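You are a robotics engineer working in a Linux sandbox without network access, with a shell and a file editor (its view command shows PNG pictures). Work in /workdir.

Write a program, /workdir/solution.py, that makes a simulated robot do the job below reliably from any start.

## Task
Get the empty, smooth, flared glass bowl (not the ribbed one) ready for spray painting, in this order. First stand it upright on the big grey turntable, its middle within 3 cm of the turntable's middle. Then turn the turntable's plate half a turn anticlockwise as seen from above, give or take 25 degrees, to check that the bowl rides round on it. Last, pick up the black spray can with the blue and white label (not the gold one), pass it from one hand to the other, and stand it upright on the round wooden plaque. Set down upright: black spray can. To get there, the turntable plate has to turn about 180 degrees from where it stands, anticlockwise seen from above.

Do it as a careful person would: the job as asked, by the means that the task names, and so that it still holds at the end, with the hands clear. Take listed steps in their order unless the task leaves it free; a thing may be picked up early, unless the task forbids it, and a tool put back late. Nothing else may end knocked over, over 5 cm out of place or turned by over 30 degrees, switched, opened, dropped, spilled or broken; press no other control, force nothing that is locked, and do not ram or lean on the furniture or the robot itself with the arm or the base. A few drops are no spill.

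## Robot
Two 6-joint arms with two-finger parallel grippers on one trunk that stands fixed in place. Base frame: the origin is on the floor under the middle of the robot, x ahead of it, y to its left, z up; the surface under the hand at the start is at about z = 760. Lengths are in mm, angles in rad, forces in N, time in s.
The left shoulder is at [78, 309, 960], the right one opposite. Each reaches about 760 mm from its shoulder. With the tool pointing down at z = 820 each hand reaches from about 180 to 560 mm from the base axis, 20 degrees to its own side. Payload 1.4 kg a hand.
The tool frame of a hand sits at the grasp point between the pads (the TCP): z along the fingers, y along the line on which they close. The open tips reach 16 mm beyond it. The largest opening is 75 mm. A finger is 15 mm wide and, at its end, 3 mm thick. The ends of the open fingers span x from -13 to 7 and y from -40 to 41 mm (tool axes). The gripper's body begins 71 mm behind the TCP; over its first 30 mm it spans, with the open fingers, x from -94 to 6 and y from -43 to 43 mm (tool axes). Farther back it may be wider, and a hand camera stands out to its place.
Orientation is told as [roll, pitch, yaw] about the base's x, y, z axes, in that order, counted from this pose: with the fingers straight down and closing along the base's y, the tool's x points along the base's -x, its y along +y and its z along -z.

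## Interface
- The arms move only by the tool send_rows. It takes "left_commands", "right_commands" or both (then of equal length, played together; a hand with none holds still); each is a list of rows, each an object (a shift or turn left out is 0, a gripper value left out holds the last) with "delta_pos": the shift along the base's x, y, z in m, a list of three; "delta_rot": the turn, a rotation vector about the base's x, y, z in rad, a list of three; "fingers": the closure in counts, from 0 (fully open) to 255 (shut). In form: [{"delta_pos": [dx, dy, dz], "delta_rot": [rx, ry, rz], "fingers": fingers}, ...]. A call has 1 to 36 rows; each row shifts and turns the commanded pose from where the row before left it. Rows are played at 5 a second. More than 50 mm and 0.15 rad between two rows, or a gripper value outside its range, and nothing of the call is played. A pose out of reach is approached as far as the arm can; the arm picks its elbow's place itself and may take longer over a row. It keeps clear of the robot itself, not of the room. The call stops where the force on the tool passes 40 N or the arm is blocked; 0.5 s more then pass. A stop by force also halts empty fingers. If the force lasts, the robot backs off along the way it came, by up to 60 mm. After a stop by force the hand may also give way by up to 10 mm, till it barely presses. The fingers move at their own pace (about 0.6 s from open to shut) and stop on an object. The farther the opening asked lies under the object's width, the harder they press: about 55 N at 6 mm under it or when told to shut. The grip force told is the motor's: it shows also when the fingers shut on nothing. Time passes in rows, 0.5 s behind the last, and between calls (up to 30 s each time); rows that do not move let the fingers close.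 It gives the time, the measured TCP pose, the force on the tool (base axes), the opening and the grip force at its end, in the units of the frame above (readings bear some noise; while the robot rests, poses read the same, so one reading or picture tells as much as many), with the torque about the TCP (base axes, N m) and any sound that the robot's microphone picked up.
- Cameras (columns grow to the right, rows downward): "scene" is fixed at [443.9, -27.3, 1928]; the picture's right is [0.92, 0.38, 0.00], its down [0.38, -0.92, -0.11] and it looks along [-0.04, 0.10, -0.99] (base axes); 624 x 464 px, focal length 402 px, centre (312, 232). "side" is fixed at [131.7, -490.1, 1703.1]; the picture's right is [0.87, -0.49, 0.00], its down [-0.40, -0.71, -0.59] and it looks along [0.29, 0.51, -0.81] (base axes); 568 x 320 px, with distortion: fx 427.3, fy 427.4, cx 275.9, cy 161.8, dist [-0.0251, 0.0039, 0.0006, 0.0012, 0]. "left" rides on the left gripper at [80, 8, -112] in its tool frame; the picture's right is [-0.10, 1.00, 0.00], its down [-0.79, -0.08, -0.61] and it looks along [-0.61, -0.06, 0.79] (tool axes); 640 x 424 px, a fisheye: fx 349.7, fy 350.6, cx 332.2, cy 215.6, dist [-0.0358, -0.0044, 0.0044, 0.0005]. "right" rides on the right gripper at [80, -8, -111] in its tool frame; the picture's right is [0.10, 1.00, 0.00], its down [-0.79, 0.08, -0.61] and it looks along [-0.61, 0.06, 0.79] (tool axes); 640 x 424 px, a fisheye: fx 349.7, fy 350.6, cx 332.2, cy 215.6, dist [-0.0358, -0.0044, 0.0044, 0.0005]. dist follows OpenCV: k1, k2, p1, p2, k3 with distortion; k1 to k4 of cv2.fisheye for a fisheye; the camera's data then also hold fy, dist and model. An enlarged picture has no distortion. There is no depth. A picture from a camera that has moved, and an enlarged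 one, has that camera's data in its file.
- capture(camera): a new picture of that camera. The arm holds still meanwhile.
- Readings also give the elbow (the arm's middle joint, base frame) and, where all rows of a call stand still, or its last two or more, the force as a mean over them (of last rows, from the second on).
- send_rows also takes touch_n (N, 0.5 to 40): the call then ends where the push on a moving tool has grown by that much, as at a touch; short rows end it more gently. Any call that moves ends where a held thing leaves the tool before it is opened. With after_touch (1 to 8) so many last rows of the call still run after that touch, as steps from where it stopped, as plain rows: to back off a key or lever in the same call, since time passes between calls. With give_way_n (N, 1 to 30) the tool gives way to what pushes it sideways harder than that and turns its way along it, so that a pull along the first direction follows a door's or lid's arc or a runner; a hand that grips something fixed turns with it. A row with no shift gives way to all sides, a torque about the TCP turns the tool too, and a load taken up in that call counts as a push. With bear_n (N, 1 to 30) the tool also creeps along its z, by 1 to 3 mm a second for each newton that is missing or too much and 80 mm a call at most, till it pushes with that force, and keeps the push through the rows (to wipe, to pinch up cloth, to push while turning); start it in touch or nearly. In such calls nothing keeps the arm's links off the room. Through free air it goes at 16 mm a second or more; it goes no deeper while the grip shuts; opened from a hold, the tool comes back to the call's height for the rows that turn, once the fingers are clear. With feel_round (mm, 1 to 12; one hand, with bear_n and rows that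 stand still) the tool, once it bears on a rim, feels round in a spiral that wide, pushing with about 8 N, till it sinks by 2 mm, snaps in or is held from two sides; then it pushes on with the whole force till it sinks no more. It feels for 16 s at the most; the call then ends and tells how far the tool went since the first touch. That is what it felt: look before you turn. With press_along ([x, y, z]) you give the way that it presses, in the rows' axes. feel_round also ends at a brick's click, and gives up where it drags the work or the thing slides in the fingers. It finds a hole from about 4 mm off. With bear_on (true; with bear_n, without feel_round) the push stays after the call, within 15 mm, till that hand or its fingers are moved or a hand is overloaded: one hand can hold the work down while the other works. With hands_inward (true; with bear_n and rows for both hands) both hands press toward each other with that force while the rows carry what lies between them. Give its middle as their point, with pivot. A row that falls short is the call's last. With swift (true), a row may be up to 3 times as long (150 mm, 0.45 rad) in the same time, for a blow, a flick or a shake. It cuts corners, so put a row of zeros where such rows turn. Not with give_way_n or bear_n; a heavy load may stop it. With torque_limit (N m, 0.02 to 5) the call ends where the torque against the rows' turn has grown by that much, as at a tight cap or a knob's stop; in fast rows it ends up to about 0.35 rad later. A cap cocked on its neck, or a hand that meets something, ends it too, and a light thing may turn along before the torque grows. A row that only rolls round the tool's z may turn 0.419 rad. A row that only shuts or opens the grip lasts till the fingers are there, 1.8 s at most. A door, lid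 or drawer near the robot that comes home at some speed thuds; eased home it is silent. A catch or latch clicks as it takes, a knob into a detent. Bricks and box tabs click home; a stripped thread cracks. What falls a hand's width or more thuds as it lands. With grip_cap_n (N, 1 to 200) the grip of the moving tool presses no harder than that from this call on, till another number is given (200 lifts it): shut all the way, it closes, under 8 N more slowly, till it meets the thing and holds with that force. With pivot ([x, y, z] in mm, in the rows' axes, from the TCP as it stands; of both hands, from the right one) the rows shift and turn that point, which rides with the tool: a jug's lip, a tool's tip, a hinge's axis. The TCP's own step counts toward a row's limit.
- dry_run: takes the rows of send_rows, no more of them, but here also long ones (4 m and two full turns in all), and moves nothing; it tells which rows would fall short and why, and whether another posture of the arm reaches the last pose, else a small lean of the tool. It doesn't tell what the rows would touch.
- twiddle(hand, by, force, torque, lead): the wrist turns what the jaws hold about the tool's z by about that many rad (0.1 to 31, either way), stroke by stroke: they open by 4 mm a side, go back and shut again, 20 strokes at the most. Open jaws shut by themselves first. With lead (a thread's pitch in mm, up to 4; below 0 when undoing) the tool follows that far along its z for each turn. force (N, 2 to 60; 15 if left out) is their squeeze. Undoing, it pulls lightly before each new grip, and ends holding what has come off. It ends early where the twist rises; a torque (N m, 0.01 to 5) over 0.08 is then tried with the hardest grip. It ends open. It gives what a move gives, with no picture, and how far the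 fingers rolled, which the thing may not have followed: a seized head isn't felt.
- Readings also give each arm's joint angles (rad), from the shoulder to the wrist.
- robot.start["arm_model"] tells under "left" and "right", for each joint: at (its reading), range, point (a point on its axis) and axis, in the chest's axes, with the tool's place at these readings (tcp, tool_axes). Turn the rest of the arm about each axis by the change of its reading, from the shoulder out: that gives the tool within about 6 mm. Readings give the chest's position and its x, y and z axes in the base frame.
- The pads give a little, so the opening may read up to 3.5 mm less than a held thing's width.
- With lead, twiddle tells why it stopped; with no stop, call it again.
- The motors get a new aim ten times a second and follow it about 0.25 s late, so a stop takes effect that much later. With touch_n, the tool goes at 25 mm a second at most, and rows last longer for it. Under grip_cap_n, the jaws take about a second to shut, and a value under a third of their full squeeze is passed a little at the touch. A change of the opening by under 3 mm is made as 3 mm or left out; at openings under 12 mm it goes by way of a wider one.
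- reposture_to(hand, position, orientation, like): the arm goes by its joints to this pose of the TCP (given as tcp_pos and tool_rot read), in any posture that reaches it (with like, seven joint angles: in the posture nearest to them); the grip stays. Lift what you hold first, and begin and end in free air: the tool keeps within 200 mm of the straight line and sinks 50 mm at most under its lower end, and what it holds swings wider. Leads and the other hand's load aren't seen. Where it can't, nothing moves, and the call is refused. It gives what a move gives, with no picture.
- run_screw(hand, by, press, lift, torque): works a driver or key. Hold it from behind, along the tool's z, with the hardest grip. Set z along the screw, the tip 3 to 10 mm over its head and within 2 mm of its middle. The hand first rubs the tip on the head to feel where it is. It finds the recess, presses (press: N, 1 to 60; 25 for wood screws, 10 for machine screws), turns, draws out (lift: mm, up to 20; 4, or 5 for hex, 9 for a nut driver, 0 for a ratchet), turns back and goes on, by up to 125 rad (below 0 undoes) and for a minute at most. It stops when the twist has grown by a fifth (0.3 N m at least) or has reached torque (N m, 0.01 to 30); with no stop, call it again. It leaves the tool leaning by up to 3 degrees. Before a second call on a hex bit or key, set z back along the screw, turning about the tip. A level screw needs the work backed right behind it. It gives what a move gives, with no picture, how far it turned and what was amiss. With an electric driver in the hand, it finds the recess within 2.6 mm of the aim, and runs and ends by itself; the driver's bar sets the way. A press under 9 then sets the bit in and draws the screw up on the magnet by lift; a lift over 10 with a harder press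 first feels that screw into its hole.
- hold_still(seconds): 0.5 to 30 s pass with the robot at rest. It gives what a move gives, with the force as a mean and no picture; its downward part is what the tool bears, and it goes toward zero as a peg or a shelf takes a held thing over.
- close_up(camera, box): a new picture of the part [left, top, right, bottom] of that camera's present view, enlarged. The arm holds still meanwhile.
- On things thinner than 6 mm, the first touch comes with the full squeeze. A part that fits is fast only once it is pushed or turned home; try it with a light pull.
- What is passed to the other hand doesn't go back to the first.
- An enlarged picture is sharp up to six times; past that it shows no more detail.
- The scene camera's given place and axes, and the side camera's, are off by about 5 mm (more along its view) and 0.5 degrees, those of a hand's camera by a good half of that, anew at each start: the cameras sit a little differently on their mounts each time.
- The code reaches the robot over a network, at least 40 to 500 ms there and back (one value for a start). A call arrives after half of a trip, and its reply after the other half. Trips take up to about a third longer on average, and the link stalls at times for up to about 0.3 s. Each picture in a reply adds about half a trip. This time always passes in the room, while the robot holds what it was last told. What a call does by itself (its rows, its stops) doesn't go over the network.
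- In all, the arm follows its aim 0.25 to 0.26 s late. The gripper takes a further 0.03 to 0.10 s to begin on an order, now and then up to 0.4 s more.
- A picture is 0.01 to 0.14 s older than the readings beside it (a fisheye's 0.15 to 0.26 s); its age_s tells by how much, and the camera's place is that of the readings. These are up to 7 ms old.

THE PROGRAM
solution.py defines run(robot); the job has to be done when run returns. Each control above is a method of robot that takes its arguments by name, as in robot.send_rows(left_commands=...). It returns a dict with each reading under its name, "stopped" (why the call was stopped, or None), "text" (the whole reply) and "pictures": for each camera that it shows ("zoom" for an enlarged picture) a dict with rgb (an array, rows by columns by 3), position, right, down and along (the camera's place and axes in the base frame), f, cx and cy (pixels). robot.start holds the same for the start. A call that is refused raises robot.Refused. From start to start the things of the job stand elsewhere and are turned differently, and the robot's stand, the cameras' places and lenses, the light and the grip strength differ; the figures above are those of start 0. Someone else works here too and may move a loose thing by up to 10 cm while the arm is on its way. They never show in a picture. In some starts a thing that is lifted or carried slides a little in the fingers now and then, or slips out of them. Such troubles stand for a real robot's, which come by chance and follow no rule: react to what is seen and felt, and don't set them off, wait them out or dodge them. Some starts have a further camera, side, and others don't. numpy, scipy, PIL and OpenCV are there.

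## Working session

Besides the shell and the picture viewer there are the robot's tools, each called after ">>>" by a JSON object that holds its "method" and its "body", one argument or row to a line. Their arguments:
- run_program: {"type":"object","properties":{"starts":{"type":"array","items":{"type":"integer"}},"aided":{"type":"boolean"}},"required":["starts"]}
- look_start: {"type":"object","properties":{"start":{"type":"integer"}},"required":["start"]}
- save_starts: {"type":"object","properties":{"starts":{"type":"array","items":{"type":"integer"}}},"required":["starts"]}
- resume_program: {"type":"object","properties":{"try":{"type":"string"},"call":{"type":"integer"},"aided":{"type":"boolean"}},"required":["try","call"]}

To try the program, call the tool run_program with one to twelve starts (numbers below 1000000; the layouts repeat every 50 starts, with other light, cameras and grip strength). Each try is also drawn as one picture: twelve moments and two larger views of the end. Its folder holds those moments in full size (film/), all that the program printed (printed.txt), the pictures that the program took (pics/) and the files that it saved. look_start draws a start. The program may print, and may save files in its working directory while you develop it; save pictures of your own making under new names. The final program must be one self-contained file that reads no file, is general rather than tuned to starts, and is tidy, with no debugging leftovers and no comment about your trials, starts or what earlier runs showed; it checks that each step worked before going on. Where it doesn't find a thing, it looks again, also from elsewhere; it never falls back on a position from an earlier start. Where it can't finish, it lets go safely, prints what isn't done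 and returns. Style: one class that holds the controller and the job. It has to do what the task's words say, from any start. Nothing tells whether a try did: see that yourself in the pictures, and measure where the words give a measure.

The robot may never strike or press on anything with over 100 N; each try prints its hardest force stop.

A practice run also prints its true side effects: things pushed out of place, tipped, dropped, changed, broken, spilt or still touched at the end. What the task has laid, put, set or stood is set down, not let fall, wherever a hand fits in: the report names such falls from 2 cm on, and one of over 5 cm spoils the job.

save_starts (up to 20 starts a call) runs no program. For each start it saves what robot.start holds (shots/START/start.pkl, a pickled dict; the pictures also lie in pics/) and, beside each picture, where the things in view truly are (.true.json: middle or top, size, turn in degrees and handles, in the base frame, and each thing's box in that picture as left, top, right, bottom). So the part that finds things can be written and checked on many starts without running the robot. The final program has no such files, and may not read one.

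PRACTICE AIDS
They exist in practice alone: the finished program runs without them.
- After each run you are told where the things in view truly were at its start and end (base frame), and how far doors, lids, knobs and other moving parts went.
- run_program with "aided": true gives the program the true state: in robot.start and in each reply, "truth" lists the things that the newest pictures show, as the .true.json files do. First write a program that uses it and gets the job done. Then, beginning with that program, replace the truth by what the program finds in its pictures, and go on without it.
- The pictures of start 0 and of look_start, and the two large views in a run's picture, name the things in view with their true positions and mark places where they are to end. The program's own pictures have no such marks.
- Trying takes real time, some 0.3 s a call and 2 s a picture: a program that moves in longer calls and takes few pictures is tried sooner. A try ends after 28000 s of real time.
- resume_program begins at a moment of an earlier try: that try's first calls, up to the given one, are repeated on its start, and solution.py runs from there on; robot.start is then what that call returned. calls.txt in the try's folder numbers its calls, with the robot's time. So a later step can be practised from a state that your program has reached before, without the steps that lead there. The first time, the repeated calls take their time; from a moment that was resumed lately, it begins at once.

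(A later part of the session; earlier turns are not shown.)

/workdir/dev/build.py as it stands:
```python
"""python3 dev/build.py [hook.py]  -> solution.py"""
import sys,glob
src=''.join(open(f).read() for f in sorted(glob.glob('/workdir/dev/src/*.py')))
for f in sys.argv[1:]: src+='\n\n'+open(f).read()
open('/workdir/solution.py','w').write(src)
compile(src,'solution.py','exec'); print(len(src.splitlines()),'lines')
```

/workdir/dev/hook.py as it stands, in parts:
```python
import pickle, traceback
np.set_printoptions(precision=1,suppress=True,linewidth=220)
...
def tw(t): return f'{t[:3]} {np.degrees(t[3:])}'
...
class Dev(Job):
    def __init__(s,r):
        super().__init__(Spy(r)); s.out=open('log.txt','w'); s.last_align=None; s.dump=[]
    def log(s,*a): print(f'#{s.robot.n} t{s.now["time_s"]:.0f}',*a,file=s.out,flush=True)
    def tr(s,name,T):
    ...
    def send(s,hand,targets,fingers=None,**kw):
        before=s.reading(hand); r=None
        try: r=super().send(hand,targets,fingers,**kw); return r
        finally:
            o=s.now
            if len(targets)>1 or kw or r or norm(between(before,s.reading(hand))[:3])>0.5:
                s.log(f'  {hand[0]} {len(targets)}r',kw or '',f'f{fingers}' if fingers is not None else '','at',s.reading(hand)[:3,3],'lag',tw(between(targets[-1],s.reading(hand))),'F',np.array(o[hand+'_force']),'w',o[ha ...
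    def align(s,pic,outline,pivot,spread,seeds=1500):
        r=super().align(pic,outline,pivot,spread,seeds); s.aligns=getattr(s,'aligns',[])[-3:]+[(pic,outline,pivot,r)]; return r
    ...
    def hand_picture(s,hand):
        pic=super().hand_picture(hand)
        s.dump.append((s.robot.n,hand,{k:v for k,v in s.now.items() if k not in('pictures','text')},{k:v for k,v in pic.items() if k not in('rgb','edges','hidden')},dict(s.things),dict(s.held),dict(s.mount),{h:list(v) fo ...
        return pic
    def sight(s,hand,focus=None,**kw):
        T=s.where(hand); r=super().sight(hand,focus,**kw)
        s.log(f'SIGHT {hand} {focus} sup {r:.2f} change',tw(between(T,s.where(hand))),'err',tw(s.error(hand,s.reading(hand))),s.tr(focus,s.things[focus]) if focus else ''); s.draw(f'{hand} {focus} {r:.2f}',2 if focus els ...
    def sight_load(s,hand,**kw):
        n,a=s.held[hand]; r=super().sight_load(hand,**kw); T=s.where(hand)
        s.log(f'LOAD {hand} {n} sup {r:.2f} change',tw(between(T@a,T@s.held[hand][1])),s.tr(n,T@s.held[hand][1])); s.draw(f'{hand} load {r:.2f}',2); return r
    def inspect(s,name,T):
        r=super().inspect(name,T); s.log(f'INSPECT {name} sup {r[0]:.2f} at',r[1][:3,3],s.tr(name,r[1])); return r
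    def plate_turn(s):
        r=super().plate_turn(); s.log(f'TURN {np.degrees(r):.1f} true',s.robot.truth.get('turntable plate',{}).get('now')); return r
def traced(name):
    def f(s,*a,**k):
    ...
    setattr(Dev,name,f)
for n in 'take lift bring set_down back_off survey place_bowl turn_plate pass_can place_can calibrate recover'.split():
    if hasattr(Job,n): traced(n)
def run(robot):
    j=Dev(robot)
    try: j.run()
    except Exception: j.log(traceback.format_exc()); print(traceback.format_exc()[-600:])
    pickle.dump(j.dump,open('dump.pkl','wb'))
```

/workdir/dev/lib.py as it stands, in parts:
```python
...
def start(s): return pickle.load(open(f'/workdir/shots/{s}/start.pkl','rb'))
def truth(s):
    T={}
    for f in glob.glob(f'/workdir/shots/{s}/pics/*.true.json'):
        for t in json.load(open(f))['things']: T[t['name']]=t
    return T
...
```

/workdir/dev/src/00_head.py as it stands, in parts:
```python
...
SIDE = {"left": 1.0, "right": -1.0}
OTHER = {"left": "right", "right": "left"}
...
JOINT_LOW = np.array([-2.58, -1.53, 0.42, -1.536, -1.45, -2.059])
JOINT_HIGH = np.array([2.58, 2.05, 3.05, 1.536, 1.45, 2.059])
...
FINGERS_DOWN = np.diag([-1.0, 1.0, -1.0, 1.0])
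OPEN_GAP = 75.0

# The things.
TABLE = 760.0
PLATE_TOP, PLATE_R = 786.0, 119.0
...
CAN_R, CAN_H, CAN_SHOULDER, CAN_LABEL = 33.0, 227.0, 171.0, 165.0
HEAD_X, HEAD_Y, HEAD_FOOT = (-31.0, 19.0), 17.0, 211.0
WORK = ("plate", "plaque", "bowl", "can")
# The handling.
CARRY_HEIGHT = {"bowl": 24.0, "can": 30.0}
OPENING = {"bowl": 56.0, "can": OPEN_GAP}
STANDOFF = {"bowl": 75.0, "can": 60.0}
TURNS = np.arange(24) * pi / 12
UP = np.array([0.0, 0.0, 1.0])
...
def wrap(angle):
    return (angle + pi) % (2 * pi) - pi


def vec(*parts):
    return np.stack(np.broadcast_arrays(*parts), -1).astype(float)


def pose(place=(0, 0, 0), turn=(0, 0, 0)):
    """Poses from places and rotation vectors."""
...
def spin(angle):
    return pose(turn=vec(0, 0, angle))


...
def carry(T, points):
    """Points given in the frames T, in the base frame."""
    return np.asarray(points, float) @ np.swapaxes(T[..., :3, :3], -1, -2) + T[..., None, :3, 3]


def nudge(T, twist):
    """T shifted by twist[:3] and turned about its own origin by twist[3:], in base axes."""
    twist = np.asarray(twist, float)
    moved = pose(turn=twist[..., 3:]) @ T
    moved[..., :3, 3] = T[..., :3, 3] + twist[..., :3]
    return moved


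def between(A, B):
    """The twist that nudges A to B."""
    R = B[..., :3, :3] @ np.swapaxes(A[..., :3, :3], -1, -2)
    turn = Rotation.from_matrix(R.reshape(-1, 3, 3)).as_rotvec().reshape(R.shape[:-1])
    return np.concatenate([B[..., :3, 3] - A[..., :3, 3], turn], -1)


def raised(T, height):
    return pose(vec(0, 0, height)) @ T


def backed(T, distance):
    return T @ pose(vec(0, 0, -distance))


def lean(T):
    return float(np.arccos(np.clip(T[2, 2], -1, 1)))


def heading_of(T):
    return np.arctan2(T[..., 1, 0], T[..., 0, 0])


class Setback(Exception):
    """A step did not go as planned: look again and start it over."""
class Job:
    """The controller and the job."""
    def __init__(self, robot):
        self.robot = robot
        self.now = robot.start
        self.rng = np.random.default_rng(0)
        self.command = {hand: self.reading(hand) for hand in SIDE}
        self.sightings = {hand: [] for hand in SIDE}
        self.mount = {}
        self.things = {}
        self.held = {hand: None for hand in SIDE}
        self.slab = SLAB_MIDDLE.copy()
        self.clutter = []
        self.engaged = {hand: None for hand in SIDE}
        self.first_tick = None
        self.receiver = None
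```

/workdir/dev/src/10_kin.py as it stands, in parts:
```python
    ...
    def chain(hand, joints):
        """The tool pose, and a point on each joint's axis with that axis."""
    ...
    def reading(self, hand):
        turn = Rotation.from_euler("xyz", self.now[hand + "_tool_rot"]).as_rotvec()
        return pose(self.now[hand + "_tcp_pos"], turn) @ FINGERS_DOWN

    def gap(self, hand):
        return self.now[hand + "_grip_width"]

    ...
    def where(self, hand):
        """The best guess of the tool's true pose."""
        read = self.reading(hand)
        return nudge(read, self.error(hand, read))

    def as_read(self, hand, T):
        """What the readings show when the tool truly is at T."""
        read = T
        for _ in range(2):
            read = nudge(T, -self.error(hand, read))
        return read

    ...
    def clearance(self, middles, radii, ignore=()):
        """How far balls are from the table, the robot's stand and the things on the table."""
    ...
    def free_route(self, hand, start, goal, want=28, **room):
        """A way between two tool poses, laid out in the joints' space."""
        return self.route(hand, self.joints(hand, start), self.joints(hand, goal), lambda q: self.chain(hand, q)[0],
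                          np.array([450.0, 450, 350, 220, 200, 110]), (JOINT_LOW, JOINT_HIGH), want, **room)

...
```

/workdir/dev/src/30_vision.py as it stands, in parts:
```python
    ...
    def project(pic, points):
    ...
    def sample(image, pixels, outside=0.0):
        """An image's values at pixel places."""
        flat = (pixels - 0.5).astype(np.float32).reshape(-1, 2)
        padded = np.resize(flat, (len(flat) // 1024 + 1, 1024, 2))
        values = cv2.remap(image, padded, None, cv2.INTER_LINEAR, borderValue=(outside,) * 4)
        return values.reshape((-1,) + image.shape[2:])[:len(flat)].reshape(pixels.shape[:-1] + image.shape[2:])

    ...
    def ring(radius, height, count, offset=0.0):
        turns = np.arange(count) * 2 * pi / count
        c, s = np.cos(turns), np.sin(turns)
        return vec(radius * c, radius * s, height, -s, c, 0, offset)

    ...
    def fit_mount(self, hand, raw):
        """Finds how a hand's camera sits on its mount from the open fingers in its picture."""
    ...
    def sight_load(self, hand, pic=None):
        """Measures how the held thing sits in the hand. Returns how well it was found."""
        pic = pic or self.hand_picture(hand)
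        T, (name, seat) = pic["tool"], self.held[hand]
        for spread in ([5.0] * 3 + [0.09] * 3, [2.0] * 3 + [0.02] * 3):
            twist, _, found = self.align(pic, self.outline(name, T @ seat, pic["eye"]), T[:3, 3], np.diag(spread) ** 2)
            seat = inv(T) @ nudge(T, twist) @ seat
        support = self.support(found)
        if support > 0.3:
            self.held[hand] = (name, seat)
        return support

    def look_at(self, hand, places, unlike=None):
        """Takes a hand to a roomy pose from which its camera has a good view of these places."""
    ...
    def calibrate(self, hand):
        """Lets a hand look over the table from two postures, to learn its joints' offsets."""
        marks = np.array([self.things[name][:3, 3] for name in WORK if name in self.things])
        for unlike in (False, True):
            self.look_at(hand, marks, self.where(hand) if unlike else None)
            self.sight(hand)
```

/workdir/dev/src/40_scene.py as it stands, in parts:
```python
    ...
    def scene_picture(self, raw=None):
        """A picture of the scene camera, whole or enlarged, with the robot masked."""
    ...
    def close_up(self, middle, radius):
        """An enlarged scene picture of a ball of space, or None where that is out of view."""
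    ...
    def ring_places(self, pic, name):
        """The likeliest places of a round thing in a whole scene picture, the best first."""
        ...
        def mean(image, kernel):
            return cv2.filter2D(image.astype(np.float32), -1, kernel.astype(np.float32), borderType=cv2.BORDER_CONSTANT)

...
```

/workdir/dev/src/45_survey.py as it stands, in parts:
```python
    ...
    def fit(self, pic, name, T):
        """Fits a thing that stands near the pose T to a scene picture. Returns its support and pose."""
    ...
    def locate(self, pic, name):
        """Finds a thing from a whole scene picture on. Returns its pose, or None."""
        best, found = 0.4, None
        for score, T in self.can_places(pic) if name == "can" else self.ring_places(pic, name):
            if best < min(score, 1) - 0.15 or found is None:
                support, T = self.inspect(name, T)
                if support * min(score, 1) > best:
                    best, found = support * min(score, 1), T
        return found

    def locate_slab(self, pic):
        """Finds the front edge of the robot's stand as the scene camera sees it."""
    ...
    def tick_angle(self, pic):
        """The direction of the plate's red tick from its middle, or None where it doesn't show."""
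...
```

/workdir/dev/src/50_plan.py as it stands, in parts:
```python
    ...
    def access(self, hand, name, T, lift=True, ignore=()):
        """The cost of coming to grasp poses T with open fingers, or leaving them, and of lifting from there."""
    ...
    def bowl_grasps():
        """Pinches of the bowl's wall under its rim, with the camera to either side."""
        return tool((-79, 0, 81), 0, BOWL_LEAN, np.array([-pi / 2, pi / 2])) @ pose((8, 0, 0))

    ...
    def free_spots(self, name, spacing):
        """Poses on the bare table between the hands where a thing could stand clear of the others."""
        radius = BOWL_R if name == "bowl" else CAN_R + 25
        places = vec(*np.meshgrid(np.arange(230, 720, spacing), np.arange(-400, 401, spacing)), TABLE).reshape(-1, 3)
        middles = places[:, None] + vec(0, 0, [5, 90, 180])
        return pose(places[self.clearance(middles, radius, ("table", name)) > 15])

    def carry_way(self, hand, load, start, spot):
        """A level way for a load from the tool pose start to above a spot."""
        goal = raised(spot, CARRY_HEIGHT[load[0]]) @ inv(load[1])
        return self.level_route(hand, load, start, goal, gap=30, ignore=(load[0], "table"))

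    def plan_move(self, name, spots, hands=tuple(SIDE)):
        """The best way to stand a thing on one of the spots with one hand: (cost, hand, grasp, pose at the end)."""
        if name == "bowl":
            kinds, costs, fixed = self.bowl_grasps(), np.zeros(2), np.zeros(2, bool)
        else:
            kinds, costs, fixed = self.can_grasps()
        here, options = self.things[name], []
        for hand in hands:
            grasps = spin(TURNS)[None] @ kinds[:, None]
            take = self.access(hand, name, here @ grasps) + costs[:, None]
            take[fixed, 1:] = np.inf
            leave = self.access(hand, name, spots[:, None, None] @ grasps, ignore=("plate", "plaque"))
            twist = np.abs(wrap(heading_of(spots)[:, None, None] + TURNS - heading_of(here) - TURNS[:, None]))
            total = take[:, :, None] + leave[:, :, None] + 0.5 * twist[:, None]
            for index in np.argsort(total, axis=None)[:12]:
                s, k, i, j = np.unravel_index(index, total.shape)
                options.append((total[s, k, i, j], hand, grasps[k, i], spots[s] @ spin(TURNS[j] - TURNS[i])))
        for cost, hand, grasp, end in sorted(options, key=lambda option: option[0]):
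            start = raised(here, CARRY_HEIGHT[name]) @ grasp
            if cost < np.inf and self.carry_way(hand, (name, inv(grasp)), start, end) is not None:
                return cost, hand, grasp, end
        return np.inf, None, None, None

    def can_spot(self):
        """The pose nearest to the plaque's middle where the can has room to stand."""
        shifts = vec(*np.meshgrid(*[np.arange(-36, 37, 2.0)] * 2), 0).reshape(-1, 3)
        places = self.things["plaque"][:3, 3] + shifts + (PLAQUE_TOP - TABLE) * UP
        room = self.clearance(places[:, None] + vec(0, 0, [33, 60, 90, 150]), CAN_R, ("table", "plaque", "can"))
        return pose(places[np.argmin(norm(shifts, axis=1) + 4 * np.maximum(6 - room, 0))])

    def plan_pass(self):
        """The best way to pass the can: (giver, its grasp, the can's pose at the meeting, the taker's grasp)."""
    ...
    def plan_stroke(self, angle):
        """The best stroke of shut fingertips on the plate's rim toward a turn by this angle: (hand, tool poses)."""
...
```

View /workdir/tmp/b.png

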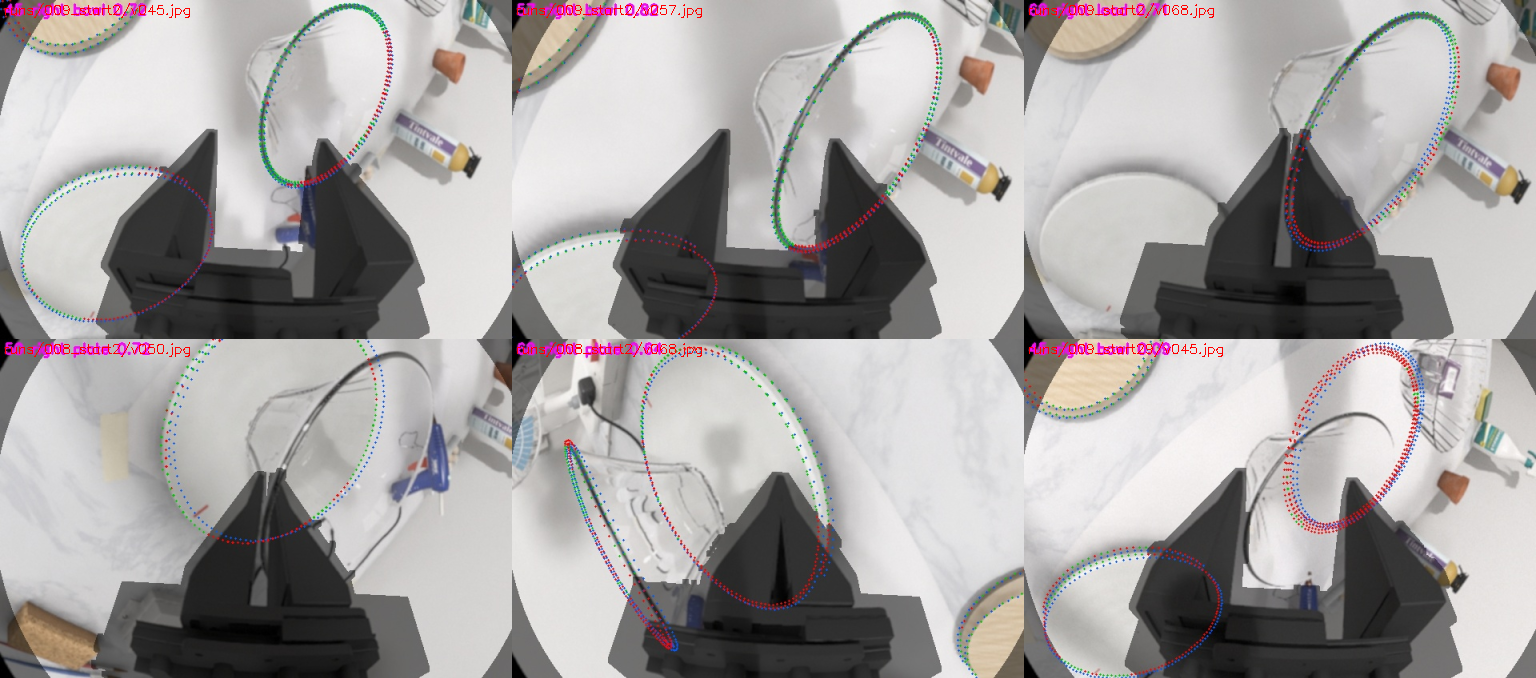

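```bash
cd /workdir; cat > dev/src/20_move.py <<'E'

    # ------------------------------------------------------------------ moving

    def send(self, hand, targets, fingers=None):
        """Plays commanded poses as rows; a call that ends early is a setback."""
        rows, poses = [], [self.command[hand]]
        for target in targets:
            step = between(poses[-1], target)
            count = int(max(norm(step[:3]) / 45, norm(step[3:]) / 0.14)) + 1
            rows += [{"delta_pos": (step[:3] / count / 1000).tolist(), "delta_rot": (step[3:] / count).tolist()}] * count
            poses += list(nudge(poses[-1], np.linspace(0, 1, count + 1)[1:, None] * step))
        if fingers is not None:
            rows[0] = {**rows[0], "fingers": fingers}
        for first in range(0, len(rows), 36):
            try:
                self.now = self.robot.send_rows(**{hand + "_commands": rows[first:first + 36]})
            except self.robot.Refused as refusal:
                raise Setback(f"a move was refused: {refusal}") from None
            trouble = self.now["stopped"] or next((key for key in self.now if "out of reach" in key), None)
            if trouble:
                self.command[hand], self.burden[hand] = self.reading(hand), 0.0
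                raise Setback(f"the {hand} arm did not get there: {trouble}")
            self.command[hand] = poses[min(first + 36, len(rows))]

    def sag(self, hand, joints, burden):
        """The lead that the soft joints need to bear so many N of load, or below 0 to press the tips down."""
        T, points, axes = self.chain(hand, joints)
        load = self.held[hand]
        at = carry(T @ load[1], [CENTRE_HEIGHT[load[0]] * UP]) if load else carry(T, [16 * UP])
        return COMPLIANCE * np.cross(axes, at - points)[..., 2] * np.asarray(burden)[..., None]

    def drive(self, hand, targets, burden=None):
        """Makes the readings pass through these poses, leading the joints by their sag and friction."""
        here = self.joints(hand, self.reading(hand))
        lead = self.joints(hand, self.command[hand]) - here - self.sag(hand, here, self.burden[hand])
        friction = np.clip(lead, -FRICTION, FRICTION)
        burdens = np.linspace(self.burden[hand], self.burden[hand] if burden is None else burden, len(targets) + 1)
        joints = self.joints(hand, targets)
        steps = np.diff(joints, axis=0, prepend=here[None])
        unexplained = (lead - friction) * np.exp(-np.cumsum(norm(steps, axis=1)) / 0.8)[:, None]
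        commands = joints + self.sag(hand, joints, burdens[1:]) + unexplained
        for command, step in zip(commands, steps):
            friction = np.clip(friction + 6 * step, -FRICTION, FRICTION)
            command += friction
        self.burden[hand] = burdens[-1]
        self.send(hand, self.chain(hand, np.clip(commands, JOINT_LOW - 0.04 * (JOINT_LOW > 0), JOINT_HIGH))[0])

    @staticmethod
    def paced(way, speed):
        """The poses of a way, spaced evenly at so many mm a row, with a soft start and end."""
        steps = between(way[:-1], way[1:])
        size = np.maximum(norm(steps[:, :3], axis=-1), 280 * norm(steps[:, 3:], axis=-1)) + 1e-6
        along = np.r_[0, np.cumsum(size)]
        count = int(along[-1] / speed) + 1
        shares = np.r_[0.35, 0.7, np.ones(count), 0.7, 0.45, 0.2] if count > 2 else np.ones(count)
        marks = np.cumsum(shares) / shares.sum() * along[-1]
        i = np.clip(np.searchsorted(along, marks) - 1, 0, len(size) - 1)
        return nudge(way[i], steps[i] * ((marks - along[i]) / size[i])[:, None])

    def follow(self, hand, way, speed):
        """Moves the tool along true poses that begin about where it is."""
        if way is None:
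            raise Setback(f"there is no clear way for the {hand} arm")
        self.drive(hand, self.paced(self.as_read(hand, way), speed))

    def travel(self, hand, goal, **room):
        """Moves an empty hand round whatever is in its way."""
        if norm(between(self.reading(hand), self.command[hand]) / ([22] * 3 + [0.07] * 3)) > 1:
            self.command[hand] = self.reading(hand)
        self.follow(hand, self.free_route(hand, self.where(hand), goal, gap=self.gap(hand), **room), 32)
        if norm(between(self.where(hand), goal)[:3]) > 25:
            raise Setback(f"the {hand} arm is held back")

    def glide(self, hand, goal, speed):
        """Moves the tool straight to a true pose."""
        here = self.where(hand)
        self.follow(hand, nudge(here, np.linspace(0, 1, 8)[:, None] * between(here, goal)), speed)

    def settle(self, hand, goal, within, speed=8, tries=3):
        """Glides to a true pose, again where the tool comes to rest too far off."""
        for _ in range(tries):
            miss = between(self.where(hand), goal)
            if norm(miss[:3]) < within and norm(miss[3:]) < within / 100:
                return
            self.glide(hand, goal, speed)

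    def bear(self, hand, burden):
        """Eases to another burden without moving."""
        self.drive(hand, np.repeat(self.reading(hand)[None], 5, 0), burden)

    def pause(self, hand, rows, fingers=None):
        self.send(hand, np.repeat(self.command[hand][None], rows, 0), fingers)

    def set_gap(self, hand, gap):
        if gap == 0 or abs(gap - self.gap(hand)) > 3:
            self.pause(hand, 5, round(255 * (1 - gap / OPEN_GAP)))

    def rise(self, hand):
        """Lifts a hand from where it starts by leaning the whole arm back."""
        joints = self.joints(hand, self.where(hand)) - np.linspace(0, 0.35, 10)[:, None] * np.eye(6)[1]
        self.follow(hand, self.chain(hand, joints)[0], 25)

    def park(self, hand):
        """Folds an arm out to its side, clear of the table and of the scene camera's view."""
        goal = self.chain(hand, [1.25 * SIDE[hand], -0.35, 1.65, 1.25, 0, 0])[0]
        if norm(self.where(hand)[:3, 3] - goal[:3, 3]) > 40:
            self.travel(hand, goal)
E
cat > dev/src/60_job.py <<'E'

    # ------------------------------------------------------------------ handling things

    def take(self, hand, name, grasp):
        """Brings a hand to a grasp, guided by its camera, and shuts it."""
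        goal = self.things[name] @ grasp
        self.set_gap(hand, OPENING[name])
        self.travel(hand, backed(goal, STANDOFF[name]))
        self.engaged[hand] = name
        for share in (1, 0.6, 0):
            stop = backed(goal, share * STANDOFF[name])
            self.settle(hand, stop, 8, tries=1)
            if self.sight(hand, name) < 0.4:
                raise Setback(f"the {name} is not where it was seen")
            self.settle(hand, stop, 4 if share == 1 else 2.5)
        self.set_gap(hand, 0)
        width = 4 if name == "bowl" else 2 * (CAN_R if grasp[2, 3] < CAN_SHOULDER else HEAD_Y)
        if not max(width - 6, 0.8) < self.gap(hand) < width + 6:
            raise Setback(f"the fingers did not close well on the {name}")
        self.held[hand] = (name, inv(self.where(hand)) @ self.things[name])

    def load_pose(self, hand):
        return self.where(hand) @ self.held[hand][1]

    def level(self, hand, place, within=4):
        """Measures how the load sits, and brings it upright to a place."""
        self.sight_load(hand)
        upright = pose(place) @ spin(heading_of(self.load_pose(hand)))
        self.settle(hand, upright @ inv(self.held[hand][1]), within)

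    def lift(self, hand):
        name = self.held[hand][0]
        above = raised(self.where(hand), CARRY_HEIGHT[name])
        self.bear(hand, WEIGHT[name])
        self.settle(hand, above, 6, speed=6)
        self.level(hand, self.things[name][:3, 3] + CARRY_HEIGHT[name] * UP)

    def bring(self, hand, spot):
        """Carries the load, low and upright, to above a spot."""
        self.follow(hand, self.carry_way(hand, self.held[hand], self.where(hand), spot), 15)

    def set_down(self, hand, place):
        """Stands the load, which is above a place, on it and lets go."""
        self.level(hand, place + 12 * UP, 3)
        self.glide(hand, raised(self.where(hand), place[2] - self.load_pose(hand)[2, 3]), 3)
        self.let_go(hand)

    def let_go(self, hand):
        """Hands the load's weight over to what is under it, and draws the hand back."""
        self.bear(hand, -0.5)
        self.things[self.held[hand][0]] = self.load_pose(hand)
        self.back_off(hand)

    def back_off(self, hand):
        """Opens a hand that is at a thing and draws it back."""
        name = self.engaged[hand]
        if name and name != "plate":
            self.set_gap(hand, OPENING[name])
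        self.engaged[hand] = self.held[hand] = None
        if name:
            self.bear(hand, 0)
            here = self.where(hand)
            self.glide(hand, raised(here, 35) if name == "plate" else backed(here, STANDOFF[name]), 9)

    def deliver(self, hand, under):
        """Stands the load on the plate or the plaque, making sure that this is where it was seen."""
        name = self.held[hand][0]
        for _ in range(4):
            seat = self.held[hand][1]
            spots = (self.things[under] if under == "plate" else self.can_spot()) @ spin(TURNS)
            costs = self.access(hand, name, spots @ inv(seat), ignore=(under,))
            spot = spots[np.argmin(costs + 0.5 * np.abs(wrap(TURNS - heading_of(self.load_pose(hand)))))]
            if costs.min() == np.inf:
                break
            self.bring(hand, spot)
            before = self.things[under]
            if self.sight(hand, under) > 0.45 or norm(self.find(under)[:2, 3] - before[:2, 3]) < 8:
                return self.set_down(hand, spot[:3, 3])
        raise Setback(f"the {hand} hand cannot bring the {name} to the {under}")

    def free_hand(self, hand):
        """After a setback: stands what a hand still holds on the table, and draws the hand back."""
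        if self.held[hand] and (self.gap(hand) < 1 or self.held[OTHER[hand]] and hand != self.giver):
            self.held[hand] = None
        if self.held[hand]:
            name, now = self.held[hand][0], self.load_pose(hand)
            spots = self.free_spots(name, 20) @ spin(heading_of(now))
            costs = self.access(hand, name, spots @ inv(self.held[hand][1]))
            spot = spots[np.argmin(costs + norm(spots[:, :2, 3] - now[:2, 3], axis=1) / 30)]
            self.bear(hand, WEIGHT[name])
            self.level(hand, now[:3, 3])
            self.bring(hand, spot)
            self.set_down(hand, spot[:3, 3])
        self.back_off(hand)

    # ------------------------------------------------------------------ the job

    def find(self, name, pic=None):
        """Finds a thing with the scene camera, or else with the camera of a free hand."""
        T = self.locate(pic or self.scene_picture(), name)
        around = [self.things[name][:3, 3]] if name in self.things else []
        for place, hand in itertools.product(around + [(450, 150, TABLE), (450, -250, TABLE)], SIDE):
            if T is None and not self.engaged[hand]:
                self.look_at(hand, np.array(place) + [(0, 0, 0), (80, 0, 0), (-80, 0, 0), (0, 80, 0), (0, -80, 0)])
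                T = self.locate(self.hand_picture(hand), name)
                self.park(hand)
        if T is None:
            raise Setback(f"the {name} is nowhere to be seen")
        self.things[name] = T
        return T

    def survey(self):
        """Finds the job's things and the plate's turn, with the arms out of the way."""
        for hand in SIDE:
            self.park(hand)
        self.overview = self.scene_picture()
        if not self.things:
            self.locate_slab(self.overview)
            self.things.update(("ribbed", T) for score, T in self.ring_places(self.overview, "ribbed")[:1] if score > 0.68)
        for name in WORK:
            self.find(name, self.overview)
        tick = self.tick_angle(self.close_up(self.things["plate"][:3, 3], 130))
        if tick is None:
            raise Setback("the plate's tick does not show")
        if self.first_tick is None:
            self.first_tick = tick
        self.turned = wrap(tick - self.first_tick - 2) + 2

    def place_bowl(self):
        """Stands the bowl on the plate, or first where a hand that reaches the plate can take it."""
        plate = self.things["plate"]
        cost, hand, grasp, spot = self.plan_move("bowl", plate[None])
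        direct = cost < 3
        if not direct:
            spots, grasps = self.free_spots("bowl", 30), spin(TURNS)[:, None] @ self.bowl_grasps()
            onward = np.min([self.access(h, "bowl", spots[:, None, None] @ grasps).min((1, 2))
                             + self.access(h, "bowl", plate @ grasps, ignore=("plate",)).min() for h in SIDE], 0)
            away = norm(spots[:, :2, 3] - self.things["bowl"][:2, 3], axis=1)
            staged = self.plan_move("bowl", spots, onward + norm(spots[:, :2, 3] - plate[:2, 3], axis=1) / 150
                                    + 10 * (away < 50))
            direct = cost <= staged[0]
            if not direct:
                cost, hand, grasp, spot = staged
        if hand is None:
            raise Setback("neither hand can move the bowl")
        self.take(hand, "bowl", grasp)
        self.lift(hand)
        if direct:
            self.deliver(hand, "plate")
        else:
            self.bring(hand, spot)
            self.sight(hand)
            self.set_down(hand, spot[:3, 3])

    def turn_plate(self):
        """Gives the plate one stroke with shut fingertips near its rim."""
        hand, way = self.plan_stroke(pi - self.turned)
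        self.set_gap(hand, 0)
        self.travel(hand, raised(way[0], 35))
        self.engaged[hand] = "plate"
        if self.sight(hand, "plate") < 0.4:
            raise Setback("the plate is not where it was seen")
        self.settle(hand, raised(way[0], 10), 3)
        self.glide(hand, way[0], 4)
        self.bear(hand, -PRESS)
        self.follow(hand, way, 8)
        self.back_off(hand)

    def move_can(self):
        """Takes the can, passes it to the other hand unless that is done, and stands it on the plaque."""
        if self.receiver:
            _, hand, grasp, _ = self.plan_move("can", self.can_spot()[None], hands=[self.receiver])
            if hand:
                self.take(hand, "can", grasp)
                self.lift(hand)
                return self.deliver(hand, "plaque")
        self.giver, grasp, meeting, taking = self.plan_pass()
        giver, taker = self.giver, OTHER[self.giver]
        self.take(giver, "can", grasp)
        self.lift(giver)
        self.bring(giver, raised(meeting, -CARRY_HEIGHT["can"]))
        self.level(giver, meeting[:3, 3])
        self.things["can"] = self.load_pose(giver)
        self.take(taker, "can", taking)
        self.bear(giver, WEIGHT["can"] / 2)
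        self.bear(taker, WEIGHT["can"])
        self.bear(giver, 0)
        self.receiver = taker
        self.back_off(giver)
        self.park(giver)
        self.level(taker, meeting[:3, 3])
        self.deliver(taker, "plaque")

    def steps_left(self):
        """What is still to do, in order, as (description, step)."""
        def off(name, T):
            return norm(self.things[name][:2, 3] - T[:2, 3])

        seen = self.first_tick is not None
        steps = [("the bowl is not on the turntable's middle", self.place_bowl,
                  seen and off("bowl", self.things["plate"]) < 21),
                 ("the plate has not made its half turn", self.turn_plate, abs(self.turned - pi) < radians(11)),
                 ("the can is not passed over and stood on the plaque", self.move_can,
                  self.receiver and off("can", self.can_spot()) < 19 and lean(self.things["can"]) < 0.2)]
        return [(text, step) for text, step, done in steps if not done]

    def run(self):
        for hand in SIDE:
            self.fit_mount(hand, self.robot.start["pictures"][hand])
            self.rise(hand)
        for _ in range(self.rounds):
            try:
                for hand in sorted(SIDE, key=lambda hand: hand == self.giver):
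                    self.free_hand(hand)
                self.survey()
                for hand in SIDE:
                    if not self.sightings[hand]:
                        self.calibrate(hand)
                        self.park(hand)
                steps = self.steps_left()
                if not steps:
                    print("Done.")
                    return
                steps[0][1]()
            except Setback as setback:
                print(f"Setback: {setback}.")
        print("Not done:", "; ".join(text for text, _ in self.steps_left()))


def run(robot):
    Job(robot).run()
E
python3 - <<'E'
def sub(p,a,b):
    p='/workdir/dev/'+p; s=open(p).read(); assert s.count(a)==1,(p,a,s.count(a)); open(p,'w').write(s.replace(a,b))
sub('src/00_head.py','''        self.first_tick = None
        self.receiver = None
''','''        self.burden = {hand: 0.0 for hand in SIDE}
        self.overview = self.first_tick = self.giver = self.receiver = None
        self.turned = 0.0
        self.rounds = 9
''')
sub('src/00_head.py','''OPEN_GAP = 75.0
''','''OPEN_GAP = 75.0
COMPLIANCE = np.array([10.0, 10.5, 9.0, 78.0, 80.0, 70.0]) * 1e-6  # rad per N mm
FRICTION = np.array([3.0, 8.0, 5.0, 4.0, 4.0, 4.0]) * 1e-3  # the lead at which a joint starts to move
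''')
sub('src/00_head.py','''CARRY_HEIGHT =''','''WEIGHT = {"bowl": 4.5, "can": 3.5}
CENTRE_HEIGHT = {"bowl": 40.0, "can": 105.0}
PRESS = 4.0
CARRY_HEIGHT =''')
sub('src/50_plan.py','def plan_move(self, name, spots, hands=tuple(SIDE)):','def plan_move(self, name, spots, spot_costs=0.0, hands=tuple(SIDE)):')
sub('src/50_plan.py','''            twist = np.abs(wrap(heading_of(spots)[:, None, None] + TURNS - heading_of(here) - TURNS[:, None]))
            total = take[:, :, None] + leave[:, :, None] + 0.5 * twist[:, None]
''','''            twist = np.abs(wrap(TURNS - heading_of(here) - TURNS[:, None]))
            total = take[:, :, None] + leave[:, :, None] + 0.5 * twist + np.reshape(spot_costs, (-1, 1, 1, 1))
''')
sub('src/50_plan.py','''        middles = places[:, None] + vec(0, 0, [5, 90, 180])
        return pose(places[self.clearance(middles, radius, ("table", name)) > 15])
''','''        room = self.clearance(places[:, None] + vec(0, 0, [5, 90, 180]), radius, ("table", name))
        colour = self.overview["rgb"].astype(np.float32)
        grey, warm = colour.mean(-1), (colour[..., 0] - colour[..., 2]) / (colour.mean(-1) + 20)
        usual = [np.median(self.sample(image, self.project(self.overview, places))) for image in (grey, warm)]
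        odd = ((grey < 0.45 * usual[0]) | (np.abs(warm - usual[1]) > 0.2)).astype(np.float32)
        patch = np.vstack([self.ring(r, 0, 16)[:, :3] for r in (15, 35, 55)])
        share = self.sample(odd, self.project(self.overview, places[:, None] + patch), 1.0).mean(-1)
        own = norm(places[:, :2] - self.things[name][:2, 3], axis=1) < 30
        return pose(places[(room > 15) & ((share < 0.07) | own)])
''')
sub('src/45_survey.py','''                support, T = self.inspect(name, T)
''','''                support, T = self.fit(pic, name, T) if "tool" in pic else self.inspect(name, T)
''')
sub('src/30_vision.py','''            self.held[hand] = (name, seat)
''','''            self.held[hand] = (name, seat @ spin((name == "bowl") * wrap(heading_of(T @ before) - heading_of(T @ seat))))
''')
sub('src/30_vision.py','''        T, (name, seat) = pic["tool"], self.held[hand]
''','''        T, (name, before) = pic["tool"], self.held[hand]
        seat = before
''')
sub('hook.py','''        before=s.reading(hand); r=None
        try: r=super().send(hand,targets,fingers,**kw); return r
        finally:
            o=s.now
            if len(targets)>1 or kw or r or norm(between(before,s.reading(hand))[:3])>0.5:
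                s.log(f'  {hand[0]} {len(targets)}r',kw or '',f'f{fingers}' if fingers is not None else '','at',s.reading(hand)[:3,3],'lag',tw(between(targets[-1],s.reading(hand))),'F',np.array(o[hand+'_force']),'w',o[hand+'_grip_width'],o[hand+'_gripper_force'],r or '',''','''        before=s.reading(hand); r=None; aim=getattr(s,'aim',None); s.aim=None
        try: super().send(hand,targets,fingers)
        except Setback as e: r=str(e); raise
        finally:
            o=s.now; q=s.joints(hand,s.reading(hand)); lead=s.joints(hand,targets[-1])-q; k=s.sag(hand,q,1.0)/FRICTION
            if len(targets)>1 or r or norm(between(before,s.reading(hand))[:3])>1.5:
                s.log(f'  {hand[0]} {len(targets)}r',f'f{fingers}' if fingers is not None else '','at',s.reading(hand)[:3,3].round(),'miss '+tw(between(aim,s.reading(hand))) if aim is not None else 'moved '+tw(between(before,s.reading(hand))),f'B{s.burden[hand]:.1f}/{(lead/FRICTION)@k/(k@k):.1f}','F',np.array(o[hand+'_force']).round(),'w',o[hand+'_grip_width'],r or '',''')
sub('hook.py','''    def align(s,''','''    def drive(s,hand,targets,burden=None):
        s.aim=targets[-1]; super().drive(hand,targets,burden)
    def align(s,''')
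sub('hook.py','''    def plate_turn(s):
        r=super().plate_turn(); s.log(f'TURN {np.degrees(r):.1f} true',s.robot.truth.get('turntable plate',{}).get('now')); return r
''','''    def steps_left(s):
        r=super().steps_left(); s.log(f'TURN {np.degrees(s.turned):.1f} true',s.robot.truth.get('turntable plate',{}).get('now'),'left',len(r)); return r
''')
sub('hook.py',"'take lift bring set_down back_off survey place_bowl turn_plate pass_can place_can calibrate recover'","'take lift bring set_down let_go survey place_bowl turn_plate move_can deliver calibrate'")
sub('hook.py',"s.last_align=None;","s.last_align=None; globals()['print']=s.say;")
sub('hook.py',"    def log(s,*a): print(","    def say(s,*a): s.log('SAY',*a); builtins.print(str(a[0])[:150],*a[1:])\n    def log(s,*a): builtins.print(")
sub('hook.py',"import pickle, traceback","import pickle, traceback, builtins")
sub('hook.py',"print(traceback.format_exc()[-600:])","builtins.print(traceback.format_exc()[-300:])")
E
python3 dev/build.py dev/hook.py
```

```text
1374 lines
```

>>> {"method": "run_program", "body": {
  "starts": [2],
  "aided": true
}}

```text
start 2: the program ran to its end; ended at 475 s after 213 calls; force stops 0; side effects: none; picture: runs/010_start2/film.png
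truly, at the start (base frame, mm): flared bowl middle [613.0, 127.0, 807.0], turned -82.0 degrees; turntable top [578.0, -142.0, 786.0], turned -90.0 degrees; turntable plate middle [578.0, -142.0, 782.0], turned to 0.0 degrees (shut 0.0, open 360.0); black spray paint can middle [411.0, 218.0, 873.0], turned 124.0 degrees; round wooden plaque middle [395.0, 69.0, 766.0], turned -3.0 degrees; black can trigger middle [428.0, 193.0, 960.0], turned to -0.0 degrees (shut 0.0, open 17.0); ribbed bowl middle [588.0, 402.0, 804.0], turned -90.0 degrees
truly, at the end (base frame, mm): flared bowl middle [576.0, -137.0, 833.0], turned 93.0 degrees; turntable top [578.0, -142.0, 786.0], turned 86.0 degrees; turntable plate middle [578.0, -142.0, 782.0], turned to 175.9 degrees (shut 0.0, open 360.0); black spray paint can middle [390.0, 72.0, 886.0], turned 89.0 degrees; round wooden plaque middle [395.0, 69.0, 766.0], turned -3.0 degrees
truly, parts that move: turntable plate turns from 0 (shut) to 360 (open) degrees: 0 at the start, 0 to 175.9 on the way, 175.9 at the end; black can trigger turns from 0 (shut) to 17 (open) degrees: -0 at the start, -0 to -0 on the way, -0 at the end; loaded glue stick slides from 0 (shut) to 100 (open) mm: 30 at the start, 30 to 30 on the way, 30 at the end; wire stand turns from 0 (shut) to 60 (open) degrees: -0 at the start, -0 to -0 on the way, -0 at the end; glue gun trigger turns from 0 (shut) to 18 (open) degrees: -0 at the start, -0 to -0 on the way, -0 at the end; outlet switch turns from -14 (shut) to 14 (open) degrees: 14 at the start, 14 to 14 on the way, 14 at the end
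Setback: there is no clear way for the right arm.
Done.
```

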